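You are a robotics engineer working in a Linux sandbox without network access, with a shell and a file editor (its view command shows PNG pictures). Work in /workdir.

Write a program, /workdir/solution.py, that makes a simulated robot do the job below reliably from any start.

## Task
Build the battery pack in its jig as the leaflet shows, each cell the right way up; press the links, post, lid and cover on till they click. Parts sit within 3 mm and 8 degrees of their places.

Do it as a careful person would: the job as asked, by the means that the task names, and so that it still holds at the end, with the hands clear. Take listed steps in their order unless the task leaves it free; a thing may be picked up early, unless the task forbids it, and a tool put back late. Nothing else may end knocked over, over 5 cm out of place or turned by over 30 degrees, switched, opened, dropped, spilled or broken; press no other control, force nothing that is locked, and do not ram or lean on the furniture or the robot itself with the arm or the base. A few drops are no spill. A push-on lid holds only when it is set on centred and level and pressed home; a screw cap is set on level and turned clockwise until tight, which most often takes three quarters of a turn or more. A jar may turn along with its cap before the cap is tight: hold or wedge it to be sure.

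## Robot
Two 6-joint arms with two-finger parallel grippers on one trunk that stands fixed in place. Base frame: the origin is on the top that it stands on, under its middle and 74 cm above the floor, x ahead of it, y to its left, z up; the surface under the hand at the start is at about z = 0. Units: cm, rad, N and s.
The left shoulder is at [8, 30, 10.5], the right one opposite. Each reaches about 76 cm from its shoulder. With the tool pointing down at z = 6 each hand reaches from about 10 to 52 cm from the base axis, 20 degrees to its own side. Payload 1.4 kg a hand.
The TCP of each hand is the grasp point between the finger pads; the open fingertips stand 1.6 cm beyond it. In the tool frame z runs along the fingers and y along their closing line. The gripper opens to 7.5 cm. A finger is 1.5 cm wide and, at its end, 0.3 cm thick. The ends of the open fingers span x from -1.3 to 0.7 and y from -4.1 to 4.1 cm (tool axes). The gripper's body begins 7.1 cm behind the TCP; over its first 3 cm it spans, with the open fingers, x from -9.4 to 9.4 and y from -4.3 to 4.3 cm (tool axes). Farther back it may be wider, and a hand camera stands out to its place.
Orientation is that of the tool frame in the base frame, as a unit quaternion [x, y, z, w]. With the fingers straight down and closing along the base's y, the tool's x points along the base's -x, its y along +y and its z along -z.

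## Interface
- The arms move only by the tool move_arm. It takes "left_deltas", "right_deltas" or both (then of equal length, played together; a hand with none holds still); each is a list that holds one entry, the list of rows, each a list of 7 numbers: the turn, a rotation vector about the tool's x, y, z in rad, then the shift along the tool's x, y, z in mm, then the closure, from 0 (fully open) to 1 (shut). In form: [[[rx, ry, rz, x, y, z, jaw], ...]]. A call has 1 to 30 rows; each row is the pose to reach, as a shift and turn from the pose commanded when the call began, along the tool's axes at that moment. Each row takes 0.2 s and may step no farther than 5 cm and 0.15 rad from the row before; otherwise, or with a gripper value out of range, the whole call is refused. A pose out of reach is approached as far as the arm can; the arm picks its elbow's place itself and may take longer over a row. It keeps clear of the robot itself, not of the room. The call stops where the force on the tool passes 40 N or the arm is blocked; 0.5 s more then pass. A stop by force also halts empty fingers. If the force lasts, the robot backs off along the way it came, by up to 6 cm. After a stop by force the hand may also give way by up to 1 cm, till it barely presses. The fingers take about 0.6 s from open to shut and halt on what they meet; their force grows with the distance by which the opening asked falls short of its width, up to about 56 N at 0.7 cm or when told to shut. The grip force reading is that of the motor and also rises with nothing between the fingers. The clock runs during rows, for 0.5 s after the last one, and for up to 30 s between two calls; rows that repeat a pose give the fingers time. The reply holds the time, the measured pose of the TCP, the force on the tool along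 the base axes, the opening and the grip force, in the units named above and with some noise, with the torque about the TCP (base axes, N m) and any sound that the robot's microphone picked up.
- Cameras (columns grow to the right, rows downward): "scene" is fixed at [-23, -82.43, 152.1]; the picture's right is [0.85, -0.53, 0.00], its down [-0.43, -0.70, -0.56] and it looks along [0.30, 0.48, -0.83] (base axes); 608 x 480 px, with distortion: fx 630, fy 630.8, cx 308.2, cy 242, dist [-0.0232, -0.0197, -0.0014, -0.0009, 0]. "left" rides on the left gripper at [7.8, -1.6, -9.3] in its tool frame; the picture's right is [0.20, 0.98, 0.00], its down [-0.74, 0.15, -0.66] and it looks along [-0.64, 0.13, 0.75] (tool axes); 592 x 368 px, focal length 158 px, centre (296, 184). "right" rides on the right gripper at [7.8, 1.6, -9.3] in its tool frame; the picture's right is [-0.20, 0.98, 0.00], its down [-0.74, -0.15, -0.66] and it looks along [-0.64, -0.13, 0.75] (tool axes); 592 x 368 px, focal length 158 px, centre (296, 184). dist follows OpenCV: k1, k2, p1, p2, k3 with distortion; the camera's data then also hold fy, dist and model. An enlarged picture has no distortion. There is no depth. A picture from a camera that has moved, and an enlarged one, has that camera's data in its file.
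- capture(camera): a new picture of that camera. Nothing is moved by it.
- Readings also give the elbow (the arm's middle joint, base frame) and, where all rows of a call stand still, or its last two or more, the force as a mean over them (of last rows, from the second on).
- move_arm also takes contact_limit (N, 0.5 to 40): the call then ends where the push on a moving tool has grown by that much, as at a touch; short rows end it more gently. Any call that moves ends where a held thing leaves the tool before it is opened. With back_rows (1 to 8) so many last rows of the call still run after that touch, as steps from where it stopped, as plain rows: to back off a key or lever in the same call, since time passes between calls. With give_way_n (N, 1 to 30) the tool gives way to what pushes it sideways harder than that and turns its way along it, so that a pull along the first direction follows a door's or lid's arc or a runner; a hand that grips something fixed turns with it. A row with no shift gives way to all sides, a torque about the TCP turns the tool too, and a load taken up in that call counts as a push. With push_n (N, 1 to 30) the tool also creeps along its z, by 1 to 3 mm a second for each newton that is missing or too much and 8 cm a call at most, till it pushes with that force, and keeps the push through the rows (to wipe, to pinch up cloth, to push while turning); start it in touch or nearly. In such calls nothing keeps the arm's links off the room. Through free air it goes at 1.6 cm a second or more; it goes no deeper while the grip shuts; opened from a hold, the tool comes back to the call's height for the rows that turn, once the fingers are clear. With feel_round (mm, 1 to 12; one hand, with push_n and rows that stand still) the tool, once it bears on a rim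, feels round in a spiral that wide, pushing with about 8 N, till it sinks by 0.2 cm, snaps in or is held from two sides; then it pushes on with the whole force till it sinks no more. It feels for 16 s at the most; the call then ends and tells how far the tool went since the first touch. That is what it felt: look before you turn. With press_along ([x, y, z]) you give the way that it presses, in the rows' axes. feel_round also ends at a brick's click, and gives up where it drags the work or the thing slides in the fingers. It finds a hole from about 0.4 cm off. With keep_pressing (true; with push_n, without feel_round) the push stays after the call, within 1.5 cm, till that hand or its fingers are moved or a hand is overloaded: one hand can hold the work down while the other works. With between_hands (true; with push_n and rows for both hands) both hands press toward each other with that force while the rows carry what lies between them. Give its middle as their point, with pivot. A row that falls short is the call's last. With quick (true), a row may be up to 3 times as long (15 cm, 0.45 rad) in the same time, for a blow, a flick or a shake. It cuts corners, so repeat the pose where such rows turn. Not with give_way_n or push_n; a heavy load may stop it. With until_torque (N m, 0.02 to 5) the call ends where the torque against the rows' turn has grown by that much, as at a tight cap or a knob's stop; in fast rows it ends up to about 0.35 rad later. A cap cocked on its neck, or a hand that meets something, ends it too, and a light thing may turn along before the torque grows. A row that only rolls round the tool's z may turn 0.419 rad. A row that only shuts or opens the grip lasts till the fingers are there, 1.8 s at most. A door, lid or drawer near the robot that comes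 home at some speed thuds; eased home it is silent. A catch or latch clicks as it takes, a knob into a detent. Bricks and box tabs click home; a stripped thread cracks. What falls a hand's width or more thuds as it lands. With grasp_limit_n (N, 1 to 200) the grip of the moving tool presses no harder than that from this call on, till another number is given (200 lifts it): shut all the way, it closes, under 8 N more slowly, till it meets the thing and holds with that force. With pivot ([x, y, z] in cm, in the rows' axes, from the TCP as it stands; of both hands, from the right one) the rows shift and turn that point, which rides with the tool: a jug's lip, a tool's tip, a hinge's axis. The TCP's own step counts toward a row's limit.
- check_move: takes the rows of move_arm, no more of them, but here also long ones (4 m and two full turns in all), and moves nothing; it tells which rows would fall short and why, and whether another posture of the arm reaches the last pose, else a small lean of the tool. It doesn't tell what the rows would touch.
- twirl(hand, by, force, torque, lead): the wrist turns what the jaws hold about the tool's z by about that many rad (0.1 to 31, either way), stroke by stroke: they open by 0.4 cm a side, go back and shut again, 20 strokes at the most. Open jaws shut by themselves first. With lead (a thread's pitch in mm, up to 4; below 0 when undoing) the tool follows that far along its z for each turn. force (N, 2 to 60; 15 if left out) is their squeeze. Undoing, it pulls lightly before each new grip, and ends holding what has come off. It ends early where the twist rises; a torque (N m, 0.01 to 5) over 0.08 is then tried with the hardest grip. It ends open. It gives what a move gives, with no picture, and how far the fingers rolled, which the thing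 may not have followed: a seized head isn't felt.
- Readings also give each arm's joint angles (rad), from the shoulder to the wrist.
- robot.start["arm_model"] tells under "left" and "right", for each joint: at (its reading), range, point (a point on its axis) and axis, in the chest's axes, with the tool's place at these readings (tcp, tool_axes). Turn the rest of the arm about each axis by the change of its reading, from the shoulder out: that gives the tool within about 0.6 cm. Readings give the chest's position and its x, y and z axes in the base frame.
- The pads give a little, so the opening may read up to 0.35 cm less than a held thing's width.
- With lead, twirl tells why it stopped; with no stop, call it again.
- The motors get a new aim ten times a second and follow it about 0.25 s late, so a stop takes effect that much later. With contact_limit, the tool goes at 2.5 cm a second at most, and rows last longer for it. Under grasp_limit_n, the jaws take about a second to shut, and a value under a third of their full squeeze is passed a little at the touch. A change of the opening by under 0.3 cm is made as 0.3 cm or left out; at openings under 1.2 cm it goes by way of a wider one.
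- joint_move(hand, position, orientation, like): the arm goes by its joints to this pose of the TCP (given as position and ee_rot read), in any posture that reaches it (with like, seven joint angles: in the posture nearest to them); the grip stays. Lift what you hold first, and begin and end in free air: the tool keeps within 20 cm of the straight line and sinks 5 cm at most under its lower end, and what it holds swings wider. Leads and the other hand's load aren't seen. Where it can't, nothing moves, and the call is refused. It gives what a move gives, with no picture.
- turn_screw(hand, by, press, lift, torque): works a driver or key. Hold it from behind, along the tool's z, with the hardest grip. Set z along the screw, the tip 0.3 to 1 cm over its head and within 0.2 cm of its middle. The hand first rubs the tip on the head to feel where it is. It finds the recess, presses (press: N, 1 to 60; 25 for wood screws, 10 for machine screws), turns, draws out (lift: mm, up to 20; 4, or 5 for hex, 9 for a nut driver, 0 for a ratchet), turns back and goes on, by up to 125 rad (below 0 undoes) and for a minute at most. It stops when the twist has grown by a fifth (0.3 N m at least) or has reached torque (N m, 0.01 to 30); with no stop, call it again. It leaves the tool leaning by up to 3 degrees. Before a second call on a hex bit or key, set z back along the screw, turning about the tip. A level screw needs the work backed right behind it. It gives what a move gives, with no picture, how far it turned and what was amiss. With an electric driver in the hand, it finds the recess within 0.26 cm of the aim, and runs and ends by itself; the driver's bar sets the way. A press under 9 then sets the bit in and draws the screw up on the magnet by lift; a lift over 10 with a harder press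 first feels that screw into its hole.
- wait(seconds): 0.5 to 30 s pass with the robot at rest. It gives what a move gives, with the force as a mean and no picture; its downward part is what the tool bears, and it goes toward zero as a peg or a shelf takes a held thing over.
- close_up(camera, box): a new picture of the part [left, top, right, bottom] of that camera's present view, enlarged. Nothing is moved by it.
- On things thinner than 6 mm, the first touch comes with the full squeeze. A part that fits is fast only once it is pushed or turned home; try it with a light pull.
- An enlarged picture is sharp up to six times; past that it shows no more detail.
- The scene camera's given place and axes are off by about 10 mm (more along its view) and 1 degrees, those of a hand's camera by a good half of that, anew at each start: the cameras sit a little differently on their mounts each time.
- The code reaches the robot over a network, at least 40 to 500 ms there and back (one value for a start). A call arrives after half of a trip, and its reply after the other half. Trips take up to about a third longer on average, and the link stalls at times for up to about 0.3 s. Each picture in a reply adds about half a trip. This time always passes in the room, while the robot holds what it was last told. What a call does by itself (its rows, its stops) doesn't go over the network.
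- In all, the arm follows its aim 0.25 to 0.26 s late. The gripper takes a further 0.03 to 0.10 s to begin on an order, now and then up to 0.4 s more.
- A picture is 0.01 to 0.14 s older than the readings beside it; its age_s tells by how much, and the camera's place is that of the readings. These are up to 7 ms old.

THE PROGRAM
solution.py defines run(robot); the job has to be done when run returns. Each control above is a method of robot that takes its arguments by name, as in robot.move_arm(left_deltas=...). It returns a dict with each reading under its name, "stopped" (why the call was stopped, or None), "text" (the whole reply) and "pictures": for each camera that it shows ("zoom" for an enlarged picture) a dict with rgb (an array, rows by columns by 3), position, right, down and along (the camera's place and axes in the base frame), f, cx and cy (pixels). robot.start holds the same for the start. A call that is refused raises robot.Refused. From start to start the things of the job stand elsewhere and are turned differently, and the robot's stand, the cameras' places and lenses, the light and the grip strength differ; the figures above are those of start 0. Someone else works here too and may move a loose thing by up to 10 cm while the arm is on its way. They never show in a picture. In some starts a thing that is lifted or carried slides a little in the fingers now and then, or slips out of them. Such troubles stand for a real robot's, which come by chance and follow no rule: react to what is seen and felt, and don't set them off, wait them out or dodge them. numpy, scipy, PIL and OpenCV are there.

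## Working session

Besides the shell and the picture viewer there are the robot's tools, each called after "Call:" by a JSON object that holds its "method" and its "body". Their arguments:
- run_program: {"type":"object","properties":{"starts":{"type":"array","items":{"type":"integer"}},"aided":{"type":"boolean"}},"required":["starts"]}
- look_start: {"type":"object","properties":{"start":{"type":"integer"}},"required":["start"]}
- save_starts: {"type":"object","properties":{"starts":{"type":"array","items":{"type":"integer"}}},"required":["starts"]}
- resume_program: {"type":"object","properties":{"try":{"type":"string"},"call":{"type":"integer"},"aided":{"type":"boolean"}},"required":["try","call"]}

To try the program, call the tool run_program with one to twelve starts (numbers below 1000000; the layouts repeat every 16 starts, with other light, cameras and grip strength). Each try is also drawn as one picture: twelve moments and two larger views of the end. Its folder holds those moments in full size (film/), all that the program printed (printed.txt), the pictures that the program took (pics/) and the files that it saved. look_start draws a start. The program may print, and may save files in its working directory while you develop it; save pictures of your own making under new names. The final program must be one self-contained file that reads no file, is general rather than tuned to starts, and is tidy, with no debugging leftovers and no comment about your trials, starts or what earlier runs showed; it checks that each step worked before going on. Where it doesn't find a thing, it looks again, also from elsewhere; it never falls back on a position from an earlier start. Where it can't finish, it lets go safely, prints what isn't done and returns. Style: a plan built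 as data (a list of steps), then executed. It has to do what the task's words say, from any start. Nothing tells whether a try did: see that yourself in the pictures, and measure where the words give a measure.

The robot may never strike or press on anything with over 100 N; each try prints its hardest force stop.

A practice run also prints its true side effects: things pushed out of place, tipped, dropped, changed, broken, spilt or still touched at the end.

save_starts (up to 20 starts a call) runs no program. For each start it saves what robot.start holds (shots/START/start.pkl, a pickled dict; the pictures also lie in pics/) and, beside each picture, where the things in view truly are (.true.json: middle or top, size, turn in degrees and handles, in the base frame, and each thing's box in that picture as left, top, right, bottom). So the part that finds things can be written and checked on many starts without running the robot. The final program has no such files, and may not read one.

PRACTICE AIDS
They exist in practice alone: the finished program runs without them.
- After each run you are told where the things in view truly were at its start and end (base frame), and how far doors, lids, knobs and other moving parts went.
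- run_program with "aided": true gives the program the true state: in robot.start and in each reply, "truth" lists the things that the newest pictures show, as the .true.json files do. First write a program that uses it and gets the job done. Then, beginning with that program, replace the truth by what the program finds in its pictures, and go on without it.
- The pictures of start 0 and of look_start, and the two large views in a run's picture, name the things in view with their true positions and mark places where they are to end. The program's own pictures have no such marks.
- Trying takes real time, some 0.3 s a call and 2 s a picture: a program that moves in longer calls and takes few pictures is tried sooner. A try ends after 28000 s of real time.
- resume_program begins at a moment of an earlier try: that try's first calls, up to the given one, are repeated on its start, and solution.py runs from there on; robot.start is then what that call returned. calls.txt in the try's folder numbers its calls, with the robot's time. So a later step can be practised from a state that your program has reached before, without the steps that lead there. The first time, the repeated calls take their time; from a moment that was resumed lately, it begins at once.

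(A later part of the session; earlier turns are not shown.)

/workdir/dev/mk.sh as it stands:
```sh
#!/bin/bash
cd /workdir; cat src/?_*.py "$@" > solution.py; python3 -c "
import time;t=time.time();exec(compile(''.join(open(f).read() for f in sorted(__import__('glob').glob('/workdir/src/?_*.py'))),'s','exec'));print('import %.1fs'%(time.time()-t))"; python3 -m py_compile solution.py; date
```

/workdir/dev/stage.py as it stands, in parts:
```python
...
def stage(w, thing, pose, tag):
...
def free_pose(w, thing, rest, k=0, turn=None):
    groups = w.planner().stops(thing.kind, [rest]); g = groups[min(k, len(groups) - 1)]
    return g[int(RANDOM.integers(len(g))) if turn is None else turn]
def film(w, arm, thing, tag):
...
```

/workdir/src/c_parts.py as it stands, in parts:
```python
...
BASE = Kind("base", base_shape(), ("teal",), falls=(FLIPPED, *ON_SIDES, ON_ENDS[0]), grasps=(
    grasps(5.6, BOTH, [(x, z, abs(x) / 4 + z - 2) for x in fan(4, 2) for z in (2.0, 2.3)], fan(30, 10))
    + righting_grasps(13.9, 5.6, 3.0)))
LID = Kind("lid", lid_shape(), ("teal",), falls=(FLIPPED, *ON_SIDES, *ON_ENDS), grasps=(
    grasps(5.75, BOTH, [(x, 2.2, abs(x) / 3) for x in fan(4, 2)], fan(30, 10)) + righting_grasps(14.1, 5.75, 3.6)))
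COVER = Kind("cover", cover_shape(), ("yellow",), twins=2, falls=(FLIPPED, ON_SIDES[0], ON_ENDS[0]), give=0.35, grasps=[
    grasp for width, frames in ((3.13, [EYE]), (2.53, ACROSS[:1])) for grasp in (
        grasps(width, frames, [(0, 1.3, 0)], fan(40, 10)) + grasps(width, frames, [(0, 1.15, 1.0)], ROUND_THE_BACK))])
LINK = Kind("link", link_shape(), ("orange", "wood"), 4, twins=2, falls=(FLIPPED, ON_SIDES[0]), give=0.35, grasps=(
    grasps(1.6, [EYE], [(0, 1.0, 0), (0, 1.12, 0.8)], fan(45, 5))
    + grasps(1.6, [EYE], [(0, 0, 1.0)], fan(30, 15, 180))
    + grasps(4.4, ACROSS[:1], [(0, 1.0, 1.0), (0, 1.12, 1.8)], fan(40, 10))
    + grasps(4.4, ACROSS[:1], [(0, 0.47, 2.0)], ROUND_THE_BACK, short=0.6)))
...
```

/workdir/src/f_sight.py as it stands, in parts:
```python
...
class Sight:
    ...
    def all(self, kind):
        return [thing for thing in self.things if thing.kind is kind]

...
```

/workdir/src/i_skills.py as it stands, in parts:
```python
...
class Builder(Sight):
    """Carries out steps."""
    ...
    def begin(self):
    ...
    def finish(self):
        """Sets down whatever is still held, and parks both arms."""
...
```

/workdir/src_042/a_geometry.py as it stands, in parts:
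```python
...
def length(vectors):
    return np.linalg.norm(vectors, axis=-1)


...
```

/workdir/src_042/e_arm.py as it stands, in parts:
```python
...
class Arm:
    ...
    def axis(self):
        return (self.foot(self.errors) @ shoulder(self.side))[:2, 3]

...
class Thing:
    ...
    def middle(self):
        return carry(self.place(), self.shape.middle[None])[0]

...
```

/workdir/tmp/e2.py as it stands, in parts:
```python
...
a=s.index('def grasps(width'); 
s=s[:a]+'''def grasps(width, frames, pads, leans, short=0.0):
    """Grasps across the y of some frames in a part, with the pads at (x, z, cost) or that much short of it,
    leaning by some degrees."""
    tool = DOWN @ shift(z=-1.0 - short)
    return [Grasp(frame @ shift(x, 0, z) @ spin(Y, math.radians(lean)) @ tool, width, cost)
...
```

```bash
cd /workdir && cat src/i_skills.py src/j_plan.py; cat dev/hooks.py
```

```text
# ---------------------------------------------------------------- doing the work

# Looks over the bench, as (heading, radius, height, roll): the ring is always taken, the rest while things are missing.
RING = [(heading, TUCKED_RADIUS, TUCKED_HEIGHT, 0) for heading in (1.25, 0.65, 0.05, -0.55)]
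FARTHER = [(0.95, 32, 15, 0), (0.35, 32, 15, 0), (-0.25, 32, 15, 0), (-0.85, 28, 15, 0),
           (0.1, 38, 14, 1.5), (0.7, 38, 14, -1.5), (0.9, 22, 17, 1.7), (-0.2, 22, 17, -1.7)]
INWARD = [(heading, 17, 12.5, 0, -0.22) for heading in (1.2, 0.6, 0.0, -0.6)]
# Where a part that sticks on its way in is tried next, aside from its line.
PECKS = [(0, 0), (0, 0), (0.17, 0), (-0.17, 0), (0, 0.17), (0, -0.17),
         (0.2, 0.2), (-0.2, -0.2), (0.2, -0.2), (-0.2, 0.2)]
ATTEMPTS, MOST_DARING = 40, 5
HARDEST_PUSH = 33


@dataclass
class Step:
    """Sets a part on its seat, a pose in the axes of the thing that takes it. At the entered height over
    its seat it is past every rim; it is then pressed till it clicks, or let go at one of the drops.
    For that, the tool should lean no more than the steepest."""
    name: str
    kind: Kind
    onto: Kind
    seat: np.ndarray
    entered: float
    clicks: bool = False
    drops: tuple = (0.0,)
    steepest: float = PI / 2


def nearest_twin(kind, pose, grip, tool):
    """Of the tool poses that hold a part at this pose, the one most like a given one."""
    options = pose @ kind.twins @ grip
    return options[length(offset(tool, options)[:, :3]).argmin()]


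class Builder(Sight):
    """Carries out steps."""

    def __init__(self, robot):
        super().__init__(robot)
        self.ground = Ground(self.arms)
        self.failures, self.daring, self.just_put = [], 0, None
        self.looks = [(arm, look) for looks in (FARTHER, INWARD, RING) for arm in self.arms[::-1] for look in looks]

    def planner(self, wanted=None):
        """A planner for the bench as it is; a wanted thing that lies askew is not in its own way."""
        standing = [thing for thing in self.known()
                    if not isinstance(thing.holder, Arm) and not (thing is wanted and thing.askew)]
        return Planner(self.arms, Relief(self.ground, self.arms, standing, self.daring), self.failures, self.daring)

    def park(self, arm):
        if np.abs(arm.joints - tucked(arm, PARKED)).max() > 0.1:
            arm.follow(self.planner().route(arm, tucked(arm, PARKED)))

    def travel(self, arm, joints):
        for other in self.arms:
            if other is not arm:
                self.park(other)
        arm.follow(self.planner().route(arm, joints))

    def view(self, arm):
        """Takes in all that the camera shows: landmarks, things that have gone, things that were missing."""
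        picture = self.picture(arm)
        self.ground.pictures.append((arm, arm.joints, picture))
        ranges = {thing: length(thing.middle() - arm.eye()[:3, 3]) for thing in self.known()}
        for thing, distance in ranges.items():
            if thing.kind is not CELL and distance < 60 and self.in_view(arm, picture, thing)[0] > 0.5:
                if not self.tied(arm):
                    self.look(arm, thing)
                elif not thing.kind.grasps and distance < 45:
                    self.look(arm, thing, picture)
        if self.tied(arm):
            for thing in [thing for thing, distance in ranges.items() if thing.loose and distance < 30]:
                share, paint = self.in_view(arm, picture, thing)
                if share > 0.7 and paint < 0.1:
                    self.find_again(arm, thing)
            self.discover(arm, picture)

    def look_again(self, spot):
        """Lines up every look of both arms, first those toward a spot."""
        looks = [(arm, look) for arm in self.arms for look in RING + FARTHER + INWARD]
        middles = [carry(over_table(arm.side, *look), np.array([[-9, 0, look[2]]]))[0] for arm, look in looks]
        self.looks = [looks[index] for index in np.argsort(length(middles - spot * [1, 1, 0]))]

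    def lose(self, thing):
        self.look_again(thing.middle())
        thing.pose = thing.holder = None

    def find_again(self, arm, thing):
        """Measures a loose thing afresh; it counts as missing if it is not about where it was."""
        pose, middle, picture = thing.pose, thing.middle(), self.close_picture(arm, thing, 1.0)
        thing.pose = None
        if not self.identify(arm, picture, thing, middle, self.at_work, pose):
            self.look_again(middle)
        return thing.pose is not None

    def begin(self):
        for arm in self.arms:
            arm.follow([tucked(arm, PARKED / 2)])
        for arm in self.arms[::-1]:
            self.calibrate(arm)
            arm.open_to(0)
            for heading, *_ in RING:
                arm.follow([tucked(arm, heading)])
                self.view(arm)
        self.search(*KINDS)
        self.at_work = True

    def search(self, *kinds):
        """Works through the looks that are lined up while a thing of these kinds is missing."""
        for _ in range(len(self.looks)):
            if not any(self.missing(kind) for kind in kinds):
                return
            arm, look = self.looks.pop(0)
            with contextlib.suppress(Trouble):
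                arm.open_to(0)
                self.travel(arm, backward(arm.side, over_table(arm.side, *look)))
                self.view(arm)

    def take(self, move):
        """Picks a thing up, unless a look from above shows that the plan no longer fits."""
        arm, thing, grasp = move.arm, move.thing, move.grasp
        opening = grasp.width + self.planner().opening
        arm.open_to(min(arm.gap, opening))
        self.travel(arm, raised(arm, arm.joints_for(move.tool), move.tool[Z, 3] + 7))
        arm.open_to(opening)
        self.view(arm)
        if thing.pose is None or length(thing.middle() - move.tool[:3, 3]) > thing.shape.radius + 3:
            return
        if not self.find_again(arm, thing):
            return self.view(arm)
        tool = nearest_twin(thing.kind, thing.place(), grasp.pose, move.tool)
        step = offset(move.tool, tool)
        if length(step[:3]) > 0.4 or length(step[3:]) > 3 or not self.planner(thing).fits(arm, tool, opening):
            return
        arm.follow([arm.joints_for(above(tool, RETREAT))])
        if not (arm.feel_down(tool) and arm.reach(tool, 0.16)):
            raise Trouble(f"the fingers met something on their way to the {thing.kind.name}")
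        arm.open_to(0)
        if abs(arm.gap - grasp.width) > 0.5:
            arm.open_to(opening)
            raise Trouble(f"the fingers missed the {thing.kind.name}")
        slip = nudge(offset(arm.place(), tool) * [0, 1, 0, 1, 0, 1])
        arm.held, arm.width = thing, grasp.width
        thing.holder, thing.pose, thing.askew = arm, slip @ inverse(grasp.pose), False
        arm.rise(RETREAT)
        self.look_in_hand(arm)

    def look_in_hand(self, arm):
        """Measures how the held thing sits in the fingers, between which it may have slid and turned."""
        self.refit(arm, arm.held, arm.held.pose,
                   [((0.02, turn, 0.02), (way, 0.05, way)) for turn, way in ((0.05, 0.2), (0.15, 0.45), (0.4, 0.9))])

    @staticmethod
    def let_go(arm):
        arm.held = None
        arm.relax()
        arm.open_to(arm.width + OPEN_TO_LEAVE)
        arm.rise(RETREAT)

    def set_down(self, move):
        """Leaves the held thing on the table."""
        arm, thing = move.arm, move.thing
        self.travel(arm, arm.joints_for(shift(z=RETREAT) @ move.tool))
        self.look_in_hand(arm)
        tool = nearest_twin(thing.kind, move.target, inverse(thing.pose), move.tool)
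        rest, tool = tool @ thing.pose, eased(tool, thing.kind.give)
        sunk = max(-carry(tool @ thing.pose, thing.shape.corners)[:, Z].min(), 0)
        arm.slide(shift(z=sunk + 0.6) @ tool)
        arm.slide(shift(z=sunk - 0.25) @ tool, pace=0.3, free=False)
        self.lay(thing, rest)
        self.let_go(arm)

    def look_at_pack(self, arm, holder):
        """Measures the thing that takes a part or, if that is hidden, the one under it; tells whether it could.
        A hand that leans far over sees the base by the links on it."""
        if holder.holder:
            self.belief.loosen(holder, np.diag([0.001] * 3 + [0.02] * 3) ** 2)
        landmarks = [link for link in self.all(LINK) if link.holder is holder and arm.place()[Z, Z] > -0.75]
        seen = [self.look(arm, link) for link in landmarks] + [self.look(arm, holder, edges=0.52)]
        return any(seen) or (holder.holder and self.look_at_pack(arm, holder.holder))

    def insert(self, move, step):
        """Lines the held part up over its seat, guides it in and presses it home, unless a look from
        above shows that the plan no longer fits."""
        arm, thing, holder = move.arm, move.thing, self.one(step.onto)
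        hover = self.planner().hover(thing.kind, move.target)
        self.travel(arm, arm.joints_for(shift(z=hover - move.drop) @ move.tool))
        if not self.look_at_pack(arm, holder):
            raise Trouble(f"the {holder.kind.name} does not show clearly")
        self.look_in_hand(arm)
        seat = nearest_twin(thing.kind, holder.place() @ step.seat, inverse(thing.pose), move.tool)
        if length(offset(move.tool, shift(z=move.drop) @ seat) / [0.1, 0.1, 0.1, 0.5, 0.5, 0.5]) > 1:
            return
        arm.clicked = False
        goal = step.entered if step.clicks else move.drop + 0.12
        if not self.guide_in(arm, seat, hover - 0.5, goal, step.entered) or (step.clicks and not self.press(arm, seat)):
            arm.slide(shift(z=hover) @ seat)
            raise Trouble(f"the {thing.kind.name} does not go home")
        self.just_put = move
        self.settle(thing, step)
        self.let_go(arm)

    def settle(self, thing, step):
        """Takes a thing to be on its seat."""
        thing.holder, thing.askew = self.one(step.onto), False
        self.unsure(thing, step.seat, (0.005,) * 3, (0.03,) * 3)

    def guide_in(self, arm, seat, height, goal, enough):
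        """Brings the held part down from one height over its seat to the goal, or at least deep enough.
        Where it sticks, it is lifted a little and tried a bit aside."""
        for aside in PECKS:
            line = shift(*aside) @ seat
            arm.slide(shift(z=height) @ line)
            arm.reach(shift(z=height) @ line, 0.1)
            height = self.ease_down(arm, line, goal, enough)
            if arm.clicked or height <= max(goal, enough):
                return True
            height += 0.5
        return False

    @staticmethod
    def ease_down(arm, seat, goal, enough):
        """Lowers the held part with a light push and a stir where it sticks; gives the height that it came to."""
        stalls, height = 0, arm.place()[Z, 3] - seat[Z, 3]
        while height > goal and stalls < 1 + (height > enough) and not arm.clicked:
            before, lower = height, shift(z=max(height - 0.8, goal - 0.25)) @ seat
            if stalls:
                arm.lean(lower, stir=0.4)
            else:
                arm.slide(lower, pace=0.4, free=False)
            height = arm.place()[Z, 3] - seat[Z, 3]
            stalls = 0 if before - height > 0.3 else stalls + 1
        return height

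    @staticmethod
    def press(arm, seat):
        """Pushes down harder and harder; tells whether something clicked."""
        for depth in np.arange(0.6, 9, 0.6):
            if arm.clicked or arm.push > HARDEST_PUSH:
                break
            arm.lean(shift(z=-depth) @ seat)
        return arm.clicked

    def inspect(self, arm, thing, step):
        """Checks that a part sits on its seat; if not, it counts as loose again."""
        arm.follow([raised(arm, arm.joints, self.just_put.tool[Z, 3] + RETREAT + 3)])
        self.just_put = None
        self.look_at_pack(arm, thing.holder)
        sighting = self.refit(arm, thing, step.seat, [((0.015,) * 3, (0.05, 0.05, way)) for way in (0.2, 1.2)])
        if not step.clicks and sighting.paint < -0.2:
            self.lose(thing)
            raise Trouble(f"the {thing.kind.name} is not where it was put")
        if not step.clicks and sighting.good and (thing.pose - step.seat)[Z, 3] > min(step.entered, 0.8):
            self.lay(thing, thing.place(), askew=True)
            raise Trouble(f"the {thing.kind.name} sits too high")
        self.settle(thing, step)

    def candidates(self, step):
        """What could serve for a step: the thing in hand, else one that is in the seat's way, else all loose ones."""
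        held = [arm.held for arm in self.arms if arm.held]
        if held:
            return held
        self.search(step.kind, step.onto)
        if self.missing(step.onto):
            return []
        loose = [thing for thing in self.known() if thing.kind is step.kind and thing.loose]
        seat = self.one(step.onto).place() @ step.seat
        return [thing for thing in loose if length((thing.place() - seat)[:2, 3]) < 1.5] or loose

    def rethink(self, step, things):
        """With no way in sight, tries again with more daring; then also starts over with the parts."""
        self.failures, self.daring = [], self.daring + 1
        if self.daring > MOST_DARING:
            raise Hopeless(f"no way was found to get the {step.kind.name} to its place")
        if not things:
            self.look_again(np.array([30, 0, 0]))
        for thing in things if self.daring % 2 == 0 else []:
            if thing.loose:
                self.lose(thing)
            else:
                self.set_down(self.planner().any_stop(thing.holder))

    def choose(self, things, goal):
        """The next move, if there is one: first for a thing that lies askew, as it may be in the way of others."""
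        for thing in things:
            move = thing.askew and self.planner(thing).next_move([thing], goal)
            if move:
                return move
        return self.planner().next_move(things, goal)

    def advance(self, step):
        """Makes one move toward a step's end; tells whether the step is done."""
        if self.just_put:
            self.inspect(self.just_put.arm, self.just_put.thing, step)
            return True
        things, holder = self.candidates(step), self.one(step.onto)
        for thing in things:
            seated = alike(step.kind, thing.place(), holder.place() @ step.seat, 0.14, 0.3)
            if seated and thing.loose and not step.clicks:
                self.settle(thing, step)
                return True
        move = things and self.choose(things, Goal(holder.place() @ step.seat, step.drops, step.steepest))
        if not move:
            self.rethink(step, things)
            return False
        held = move.arm.held
        try:
            if move.target is None:
                self.take(move)
            elif move.final:
                self.insert(move, step)
            else:
                self.set_down(move)
        except Trouble:
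            self.failures += [move] * (1 if move.arm.dropped() else 2)
            raise
        self.failures += [move] * (move.arm.held is held)
        return False

    def recover(self):
        """Takes stock after some trouble, and draws the hands back from the work."""
        for arm in self.arms:
            if arm.dropped():
                self.lose(arm.held)
                arm.held = None
            arm.relax()
            if arm.place()[Z, 3] < 10:
                if not arm.held and arm.closure == 1:
                    arm.open_to(arm.gap + OPEN_TO_LEAVE)
                arm.follow([raised(arm, arm.joints, arm.place()[Z, 3] + RETREAT)])

    def accomplish(self, step):
        self.failures, self.daring, troubled = [], 0, False
        for _ in range(ATTEMPTS):
            try:
                if troubled:
                    self.recover()
                troubled = False
                if self.advance(step):
                    return
            except Trouble as trouble:
                print(f"{step.name}: {trouble}")
                troubled = True
        raise Hopeless("too many tries")

    def finish(self):
        """Sets down whatever is still held, and parks both arms."""
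        for arm in self.arms:
            with contextlib.suppress(Trouble):
                self.recover()
                if arm.held:
                    self.set_down(self.planner().any_stop(arm))
        for arm in self.arms:
            with contextlib.suppress(Trouble):
                self.park(arm)


# ---------------------------------------------------------------- the plan

HOLE_FLOOR, CELL_TOP = 0.3, 4.6
PLUS_UP = [hole for number, hole in enumerate(HOLES) if number % 4 in (1, 2)]
MINUS_UP = [hole for hole in HOLES if hole not in PLUS_UP]
CELL_DROPS = (0.0, 1.45, 1.8)

PLAN = [
    Step("base into the jig", BASE, JIG, shift(z=0.4), entered=0.35, steepest=0.63),
    Step("heat sensor into its hole", SENSOR, BASE, shift(*SENSOR_HOLE, 1.2), entered=1.0, drops=(0.0, 0.7)),
    *[Step(f"plus-up cell {number}", CELL, BASE, shift(*hole, HOLE_FLOOR), entered=1.9, drops=CELL_DROPS)
      for number, hole in enumerate(PLUS_UP, 1)],
    *[Step(f"minus-up cell {number}", CELL, BASE, shift(*hole, CELL_TOP) @ FLIPPED, entered=1.9, drops=CELL_DROPS)
      for number, hole in enumerate(MINUS_UP, 1)],
    *[Step(f"link {number}", LINK, BASE, shift(*fin, CELL_TOP), entered=0.45, clicks=True, steepest=0.63)
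      for number, fin in enumerate(LINK_FINS, 1)],
    Step("terminal post", POST, BASE, shift(*POST_FIN, CELL_TOP), entered=0.45, clicks=True),
    Step("lid", LID, BASE, shift(z=2.4), entered=0.4, clicks=True, steepest=0.63),
    Step("contact cover", COVER, LID, shift(*POST_FIN, 4.85), entered=0.6, clicks=True, steepest=0.63),
]


def run(robot):
    builder, to_do = Builder(robot), list(PLAN)
    try:
        builder.begin()
        while to_do:
            builder.accomplish(to_do[0])
            to_do.pop(0)
    except (Trouble, Hopeless, robot.Refused) as trouble:
        print(f"Stopped: {trouble}. Not done: {', '.join(step.name for step in to_do)}.")
    builder.finish()


# ================================================================ development only
import pickle, time, os
np.set_printoptions(precision=2, suppress=True, linewidth=220)
_out = open('out.txt', 'w'); _count = itertools.count(); os.makedirs('dbg', exist_ok=True); DEV = {}; FULL = list(PLAN)
def dbg(*a): print(*a, file=_out, flush=True)
def brief(T): return '(%.2f %.2f %.2f y%.1f t%.1f)' % (*T[:3, 3], math.degrees(math.atan2(T[1, 0], T[0, 0]) if abs(T[2, 2]) > .5 else math.atan2(T[1, 2], T[0, 2])), math.degrees(math.acos(np.clip(T[2, 2], -1, 1))))
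_measure = Sight.measure
def measure(self, arm, picture, thing, others=None, hint=None):
    s = _measure(self, arm, picture, thing, others, hint); n = next(_count)
    im = np.ascontiguousarray(picture.rgb[:, :, ::-1]); oth = self.others(arm, thing) if others is None else others
    exp = s.pose @ inverse(nudge(s.evidence[2]))
    for M, col, sp in ((exp, (0, 255, 255), 12), (s.pose, (255, 0, 255), 4)):
        for u, v in np.rint(picture.project(carry(M, picture.outline(thing.shape, M, oth, sp)[0]))).astype(int): im[v, u:u + 2] = col
    text = '%d %s %s e%.2f p%.2f' % (n, arm.side[0], thing.kind.name, s.edges, s.paint) + ' askew' * thing.askew
    cv2.putText(im, text, (3, 14), 0, .5, (0, 255, 255), 1); cv2.imwrite('dbg/%04d.jpg' % n, im)
    dbg('  M', text, 'OK' if s.good else '--', brief(arm.eye() @ s.pose), 'step', s.evidence[2] * [57.3, 57.3, 57.3, 10, 10, 10])
    return s
Sight.measure = measure
def save(w, name):
    r = w.robot; w.robot = None
    for a in w.arms: a.robot = None
    w.planner()
    st = dict(arms=[{k: v for k, v in a.__dict__.items() if k not in ('held',)} for a in w.arms], spread=w.belief.spread, askew=[t.askew for t in w.things], heights=w.ground.heights,
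              things=[(t.pose, None if t.holder is None else ('arm', w.arms.index(t.holder)) if t.holder in w.arms else ('thing', w.things.index(t.holder))) for t in w.things])
    pickle.dump(st, open(name, 'wb')); w.robot = r
    for a in w.arms: a.robot = r
_note = Arm.note
def note(self, reply):
    _note(self, reply); DEV['reply'] = reply
    if reply.get('truth'): DEV['truth'] = reply['truth']
Arm.note = note
_play = Arm.play
def play(self, rows, **o):
    try: return _play(self, rows, **o)
    finally:
        r = DEV['reply']; P = self.place(); snd = [l for l in r['text'].split('\n') if any(k in l for k in ('sound', 'click', 'thud', 'heard'))]
        dbg('  P %s t%.1f n%d' % (self.side[0], r['t'], len(rows)), P[:3, 3], 'off', (P[:3, 3] - self.place(rows[-1] if DEV.get('want') is None else DEV['want'])[:3, 3]) * 10, 'c' if DEV.pop('want', None) is None else 'w', 'F', np.round(r[self.side + '_ft_force']), 'g%.2f' % self.gap, (r['stopped'] or '')[:150].replace('the force on the tool changed by as much as was asked; the commanded pose now lies on the row', 'TOUCH')[:110], *snd)
Arm.play = play
def traced(cls, name, show):
    f = getattr(cls, name)
    def g(self, *a, **k):
        t = time.process_time()
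        try: r = f(self, *a, **k)
        except Trouble as e: dbg('TROUBLE in', name, e); raise
        s = show(self, a, r)
        if s is not None: dbg(name.upper(), s, 'cpu %.1f/%.0f' % (time.process_time() - t, time.process_time()))
        return r
    setattr(cls, name, g)
traced(Planner, 'next_move', lambda s, a, m: 'NONE' if m is None else '%s %s %s w%.1f tool %s tilt %.0f %s drop %.2f final %s' % (m.arm.side, m.thing.kind.name, brief(m.thing.place()), m.grasp.width, m.tool[:3, 3], math.degrees(math.acos(min(1, -m.tool[2, 2]))), '' if m.target is None else brief(m.target), m.drop, m.final))
traced(Builder, 'view', lambda s, a, r: 'missing ' + ' '.join(t.kind.name for t in s.things if t.pose is None))
traced(Builder, 'inspect', lambda s, a, r: a[2].name)
traced(Builder, 'accomplish', lambda s, a, r: save(s, 'state_%02d.pkl' % [x.name for x in FULL].index(a[0].name)) or a[0].name + ' ' + '=' * 30)
traced(Builder, 'begin', lambda s, a, r: save(s, 'state.pkl') or '')
_lead = Arm.lead
def lead(self, rows, *a, **o):
    DEV['want'] = rows[-1] if len(rows) <= 30 else None
    return _lead(self, rows, *a, **o)
Arm.lead = lead

_truth = open('truth.txt', 'w')
class Spy:
    def __init__(self, r): self.r = r; self.start = r.start; self.Refused = r.Refused
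    def __getattr__(self, k):
        f = getattr(self.r, k)
        def g(**a):
            try: rep = f(**a)
            except self.Refused as e: dbg('REFUSED', k, e); raise
            if k != 'move_arm' and rep.get('truth'):
                print(rep.get('t'), a.get('camera'), '|'.join('%s %s y%s t%s' % (t['name'], t.get('centre'), t.get('yaw'), t.get('tilt')) for t in rep['truth']), file=_truth, flush=True)
            if k == 'move_arm' and (rep['stopped'] and 'as much as' not in rep['stopped'] or 'short' in rep['text']): dbg('TEXT', rep['text'].replace('\n', ' / ')[:1500])
            return rep
        return g
_run = run
def run(robot):
    t = time.time(); _run(Spy(robot)); dbg('END real %.0f cpu %.0f' % (time.time() - t, time.process_time()))
_next = Planner.next_move
def next_move(self, *a):
    m = _next(self, *a)
    if m is None: save(DEV['w'], 'state_hopeless%d.pkl' % DEV['w'].daring)
    return m
Planner.next_move = next_move
_init = Builder.__init__
def init(self, r): _init(self, r); DEV['w'] = self
Builder.__init__ = init
_recover = Builder.recover
def recover(self):
    DEV['nrec'] = DEV.get('nrec', 0) + 1; save(self, 'trouble_%02d.pkl' % DEV['nrec']); dbg('RECOVER', DEV['nrec']); return _recover(self)
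Builder.recover = recover

NAMES = {'cell': 'green cell', 'base': 'pack base', 'link': 'cell link', 'sensor': 'heat sensor', 'post': 'post', 'lid': 'lid', 'cover': 'cover', 'jig': 'jig'}
def true_of(t):
    c = [np.array(x['centre']) for x in DEV.get('truth', []) if NAMES[t.kind.name] in x['name'] and 'centre' in x]
    return min(c, key=lambda p: length(p - t.middle())) if c else None
_guide = Builder.guide_in
def guide_in(self, arm, seat, *a):
    t, b = arm.held, self.one(BASE); T, B = true_of(t), true_of(b)
    if T is not None and B is not None and t is not b:
        e = (t.middle() - b.middle()) - (T - B); R = arm.place()[:3, :3]
        dbg('RELERR', arm.side[0], t.kind.name, 'up' if t.place()[2, 2] > 0 else 'down', 'tool', np.round(10 * e @ R, 1), 'base', np.round(10 * e @ b.place()[:3, :3], 1), 'baseerr', np.round(10 * (b.middle() - B), 1))
    return _guide(self, arm, seat, *a)
Builder.guide_in = guide_in
_ease = Builder.ease_down
def ease_down(arm, seat, goal, enough):
    h = _ease(arm, seat, goal, enough); dbg('EASE %s %.2f %s' % (arm.held.kind.name, h, 'in' if arm.clicked or h <= max(goal, enough) else 'STUCK')); return h
Builder.ease_down = staticmethod(ease_down)
_snote = Spy.__getattr__
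def _getattr(self, k):
    g = _snote(self, k)
    def f(**a):
        rep = g(**a)
        if rep.get('truth'): DEV['truth'] = rep['truth']
        return rep
    return f
Spy.__getattr__ = _getattr
```

```bash
cd /workdir && cat > tmp/x10.py <<'EOF'
def _run(robot):
    w = Builder(robot); w.begin()
    for kind in (COVER, LINK, LID, BASE):
      try:
        thing = min([t for t in w.all(kind) if t.pose is not None], key=lambda t: length(t.middle() - [30, 0, 0]))
        order = {'cover': (0, 2, 1, 3, 0), 'link': (0, 2, 1, 0), 'lid': (0, 2, 1, 4, 0), 'base': (0, 2, 1, 4, 0)}[kind.name]
        for n, r in enumerate(order):
            tag = '%s_%d_%d' % (kind.name, n, r)
            if n == 0: arm = min(w.arms, key=lambda a: abs(length(a.axis() - thing.middle()[:2]) - 30))
            else: arm = stage(w, thing, free_pose(w, thing, kind.rests[r], 2), tag)
            if arm is None: break
            film(w, arm, thing, tag)
      except Exception as e:
        import traceback; print(traceback.format_exc()[-700:])
      w.finish()
    w.finish()
EOF
dev/mk.sh dev/hooks.py dev/stage.py tmp/x10.py; awk 'length>120{print FILENAME": "FNR}' src/*.py; tail -5 runs/046*/printed.txt
```

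```text
import 0.8s
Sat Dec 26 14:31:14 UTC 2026
src/f_sight.py: 44
['t: 1177.4', 'left_position: [15.41, 42.97, 7.63]', 'left_ee_rot: [-0.308, 0.925, -0.066, -0.212]', 'left_ft_force: [-0.1, 0.0, 1.3]', 'left_torque: [0.08, -0.06, -0.05]', 'left_finger_gap: 3.08', 'left_grip_force: 0.2', 'left_joint angles: [-0.817, 0.171, 0.0, 2.009, 1.401, 1.653, -0.155]', 'left_elbow: [10.41, 34.69, 36.49]', "left joints allow a turn about the tool's z of: [1.92, -2.269]", 'stops so far: 1, the hardest at 40 N', 'stopped in row 2 (left hand): the force on the tool passed its limit at 40 N (the readings are from after the stop); the commanded pose is now the measured one']
['left_position: [15.41, 42.97, 7.63]', 'left_ft_force: [0.6, -0.4, 0.7]']
[('green cell', [12.3, 40.9, 1.1], [2.2, 2.2, 4.3])]
```

Call:
{"method": "run_program", "body": {"starts": [0,5,10], "aided": true}}

```text
start 0: the program ran to its end; ended at 1583 s after 633 calls; force stops 0; side effects: none; picture: runs/047_start0/film.png
truly, at the start (base frame, cm): pack base middle [14.8, 12.1, 2.7], turned 91.0 degrees; green cell middle [14.8, 28.5, 2.2], turned -84.0 degrees; green cell middle [26.4, 26.6, 2.5], turned -81.0 degrees; green cell middle [19.0, 31.4, 2.2], turned 161.0 degrees; green cell middle [27.1, 22.4, 2.5], turned -81.0 degrees; green cell middle [38.9, 6.1, 2.2], turned 60.0 degrees; green cell middle [30.5, 35.7, 2.5], turned -81.0 degrees; green cell middle [31.8, 27.4, 2.5], turned -81.0 degrees; green cell middle [31.1, 31.6, 2.5], turned -81.0 degrees; green cell middle [32.4, 23.3, 2.5], turned -81.0 degrees; green cell middle [33.1, 19.1, 2.5], turned -81.0 degrees; heat sensor middle [45.2, -10.9, 2.4], turned -81.0 degrees; cell link middle [24.5, -25.7,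 0.5], turned 130.0 degrees; cell link middle [13.3, -9.1, 0.5], turned -148.0 degrees; cell link middle [15.1, -1.8, 0.5], turned 29.0 degrees; cell link middle [47.0, -29.9, 0.5], turned -103.0 degrees
truly, at the end (base frame, cm): pack base middle [37.2, -25.3, 7.3], turned -62.0 degrees; green cell middle [14.8, 28.5, 2.2], turned -84.0 degrees; green cell middle [26.4, 26.6, 2.5], turned -81.0 degrees; green cell middle [19.0, 31.4, 2.2], turned 161.0 degrees; green cell middle [27.1, 22.4, 2.5], turned -81.0 degrees; green cell middle [38.9, 6.1, 2.2], turned 60.0 degrees; green cell middle [30.5, 35.7, 2.5], turned -81.0 degrees; green cell middle [31.8, 27.4, 2.5], turned -81.0 degrees; green cell middle [31.1, 31.6, 2.5], turned -81.0 degrees; green cell middle [32.4, 23.3, 2.5], turned -81.0 degrees; green cell middle [33.1, 19.1, 2.5], turned -81.0 degrees; heat sensor middle [45.2, -10.9, 2.4], turned -81.0 degrees; cell link middle [24.5, -25.7, 0.5], turned 130.0 degrees; cell link middle [13.3, -9.1, 0.5], turned -148.0 degrees; cell link middle [27.6, -12.9, 0.5], turned 58.0 degrees; cell link middle [47.0, -29.9, 0.5], turned -103.0 degrees
stage lid_2_1 the way is blocked
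stage lid_2_1 the way is blocked
stage lid_2_1 the way is blocked
stage lid_2_1 the way is blocked
stage lid_2_1 the way is blocked
stage lid_2_1 the way is blocked
stage lid_2_1 the way is blocked
stage lid_2_1 the way is blocked
stage lid_2_1 the way is blocked
not staged lid_2_1
not staged base_1_2

start 5: the program ran to its end; ended at 2077 s after 763 calls; force stops 0; side effects: none; picture: runs/047_start5/film.png
truly, at the start (base frame, cm): pack base middle [17.6, 1.8, 2.7], turned -100.0 degrees; green cell middle [17.6, 25.7, 2.2], turned -93.0 degrees; green cell middle [26.4, 16.6, 2.5], turned -81.0 degrees; green cell middle [25.8, 20.7, 2.5], turned -81.0 degrees; green cell middle [27.1, 12.4, 2.5], turned -81.0 degrees; green cell middle [38.4, -3.9, 2.2], turned 126.0 degrees; green cell middle [30.5, 25.7, 2.5], turned -81.0 degrees; green cell middle [52.1, 13.8, 2.2], turned 10.0 degrees; green cell middle [31.1, 21.6, 2.5], turned -81.0 degrees; green cell middle [44.8, 11.0, 2.2], turned -146.0 degrees; green cell middle [33.1, 9.1, 2.5], turned -81.0 degrees; heat sensor middle [45.2, -20.9, 2.4], turned -81.0 degrees; cell link middle [31.1, -24.3, 0.5], turned 78.0 degrees; cell link middle [21.9, -11.3, 0.5], turned 158.0 degrees; cell link middle [14.9, -21.9, 0.5], turned 69.0 degrees; cell link middle [38.8, -14.6, 0.5], turned -32.0 degrees
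truly, at the end (base frame, cm): pack base middle [17.7, 35.0, 2.8], turned 112.0 degrees; green cell middle [17.8, 25.4, 2.2], turned -92.0 degrees; green cell middle [26.4, 16.6, 2.5], turned -81.0 degrees; green cell middle [25.8, 20.7, 2.5], turned -81.0 degrees; green cell middle [27.1, 12.4, 2.5], turned -81.0 degrees; green cell middle [38.4, -3.9, 2.2], turned 126.0 degrees; green cell middle [30.5, 25.7, 2.5], turned -81.0 degrees; green cell middle [52.1, 13.8, 2.2], turned 10.0 degrees; green cell middle [31.1, 21.6, 2.5], turned -81.0 degrees; green cell middle [44.8, 11.0, 2.2], turned -146.0 degrees; green cell middle [33.1, 9.1, 2.5], turned -81.0 degrees; heat sensor middle [45.2, -20.9, 2.4], turned -81.0 degrees; cell link middle [31.1, -24.3, 0.5], turned 78.0 degrees; cell link middle [19.4, 13.3, 0.5], turned -91.0 degrees; cell link middle [14.9, -21.9, 0.5], turned 69.0 degrees; cell link middle [38.8, -14.6, 0.5], turned -32.0 degrees
not staged lid_1_2
stage base_1_2 the way is blocked
stage base_1_2 the way is blocked
stage base_1_2 the way is blocked
not staged base_2_1

start 10: the program ran to its end; ended at 2283 s after 734 calls; force stops 0; side effects: none; picture: runs/047_start10/film.png
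truly, at the start (base frame, cm): pack base middle [41.9, 9.4, 2.7], turned -91.0 degrees; green cell middle [25.1, 34.9, 2.5], turned -81.0 degrees; green cell middle [26.4, 26.6, 2.5], turned -81.0 degrees; green cell middle [25.8, 30.7, 2.5], turned -81.0 degrees; green cell middle [27.1, 22.4, 2.5], turned -81.0 degrees; green cell middle [27.7, 18.3, 2.5], turned -81.0 degrees; green cell middle [30.5, 35.7, 2.5], turned -81.0 degrees; green cell middle [42.6, 29.7, 2.2], turned 28.0 degrees; green cell middle [31.1, 31.6, 2.5], turned -81.0 degrees; green cell middle [38.7, 23.5, 2.2], turned -111.0 degrees; green cell middle [33.1, 19.1, 2.5], turned -81.0 degrees; heat sensor middle [45.2, -10.9, 2.4], turned -81.0 degrees; cell link middle [34.1, -13.5, 0.5], turned 123.0 degrees; cell link middle [23.4, -13.0, 0.5], turned -7.0 degrees; cell link middle [12.5, -4.1, 0.5], turned 0.0 degrees; cell link middle [21.0, -28.1, 0.5], turned -179.0 degrees
truly, at the end (base frame, cm): pack base middle [42.2, 6.2, 7.3], turned -29.0 degrees; green cell middle [25.1, 34.9, 2.5], turned -81.0 degrees; green cell middle [26.4, 26.6, 2.5], turned -81.0 degrees; green cell middle [25.8, 30.7, 2.5], turned -81.0 degrees; green cell middle [27.1, 22.4, 2.5], turned -81.0 degrees; green cell middle [27.7, 18.3, 2.5], turned -81.0 degrees; green cell middle [30.5, 35.7, 2.5], turned -81.0 degrees; green cell middle [42.6, 29.7, 2.2], turned 28.0 degrees; green cell middle [31.1, 31.6, 2.5], turned -81.0 degrees; green cell middle [38.7, 23.5, 2.2], turned -111.0 degrees; green cell middle [33.1, 19.1, 2.5], turned -81.0 degrees; heat sensor middle [45.2, -10.9, 2.4], turned -81.0 degrees; cell link middle [14.4, -6.6, 0.8], turned 16.0 degrees; cell link middle [23.4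, -13.0, 0.5], turned -7.0 degrees; cell link middle [12.5, -4.1, 0.5], turned 0.0 degrees; cell link middle [20.5, -28.4, 0.5], turned -178.0 degrees
stage cover_1_2 the fingers missed the cover
not staged cover_1_2
not staged lid_1_2
not staged base_1_2
```

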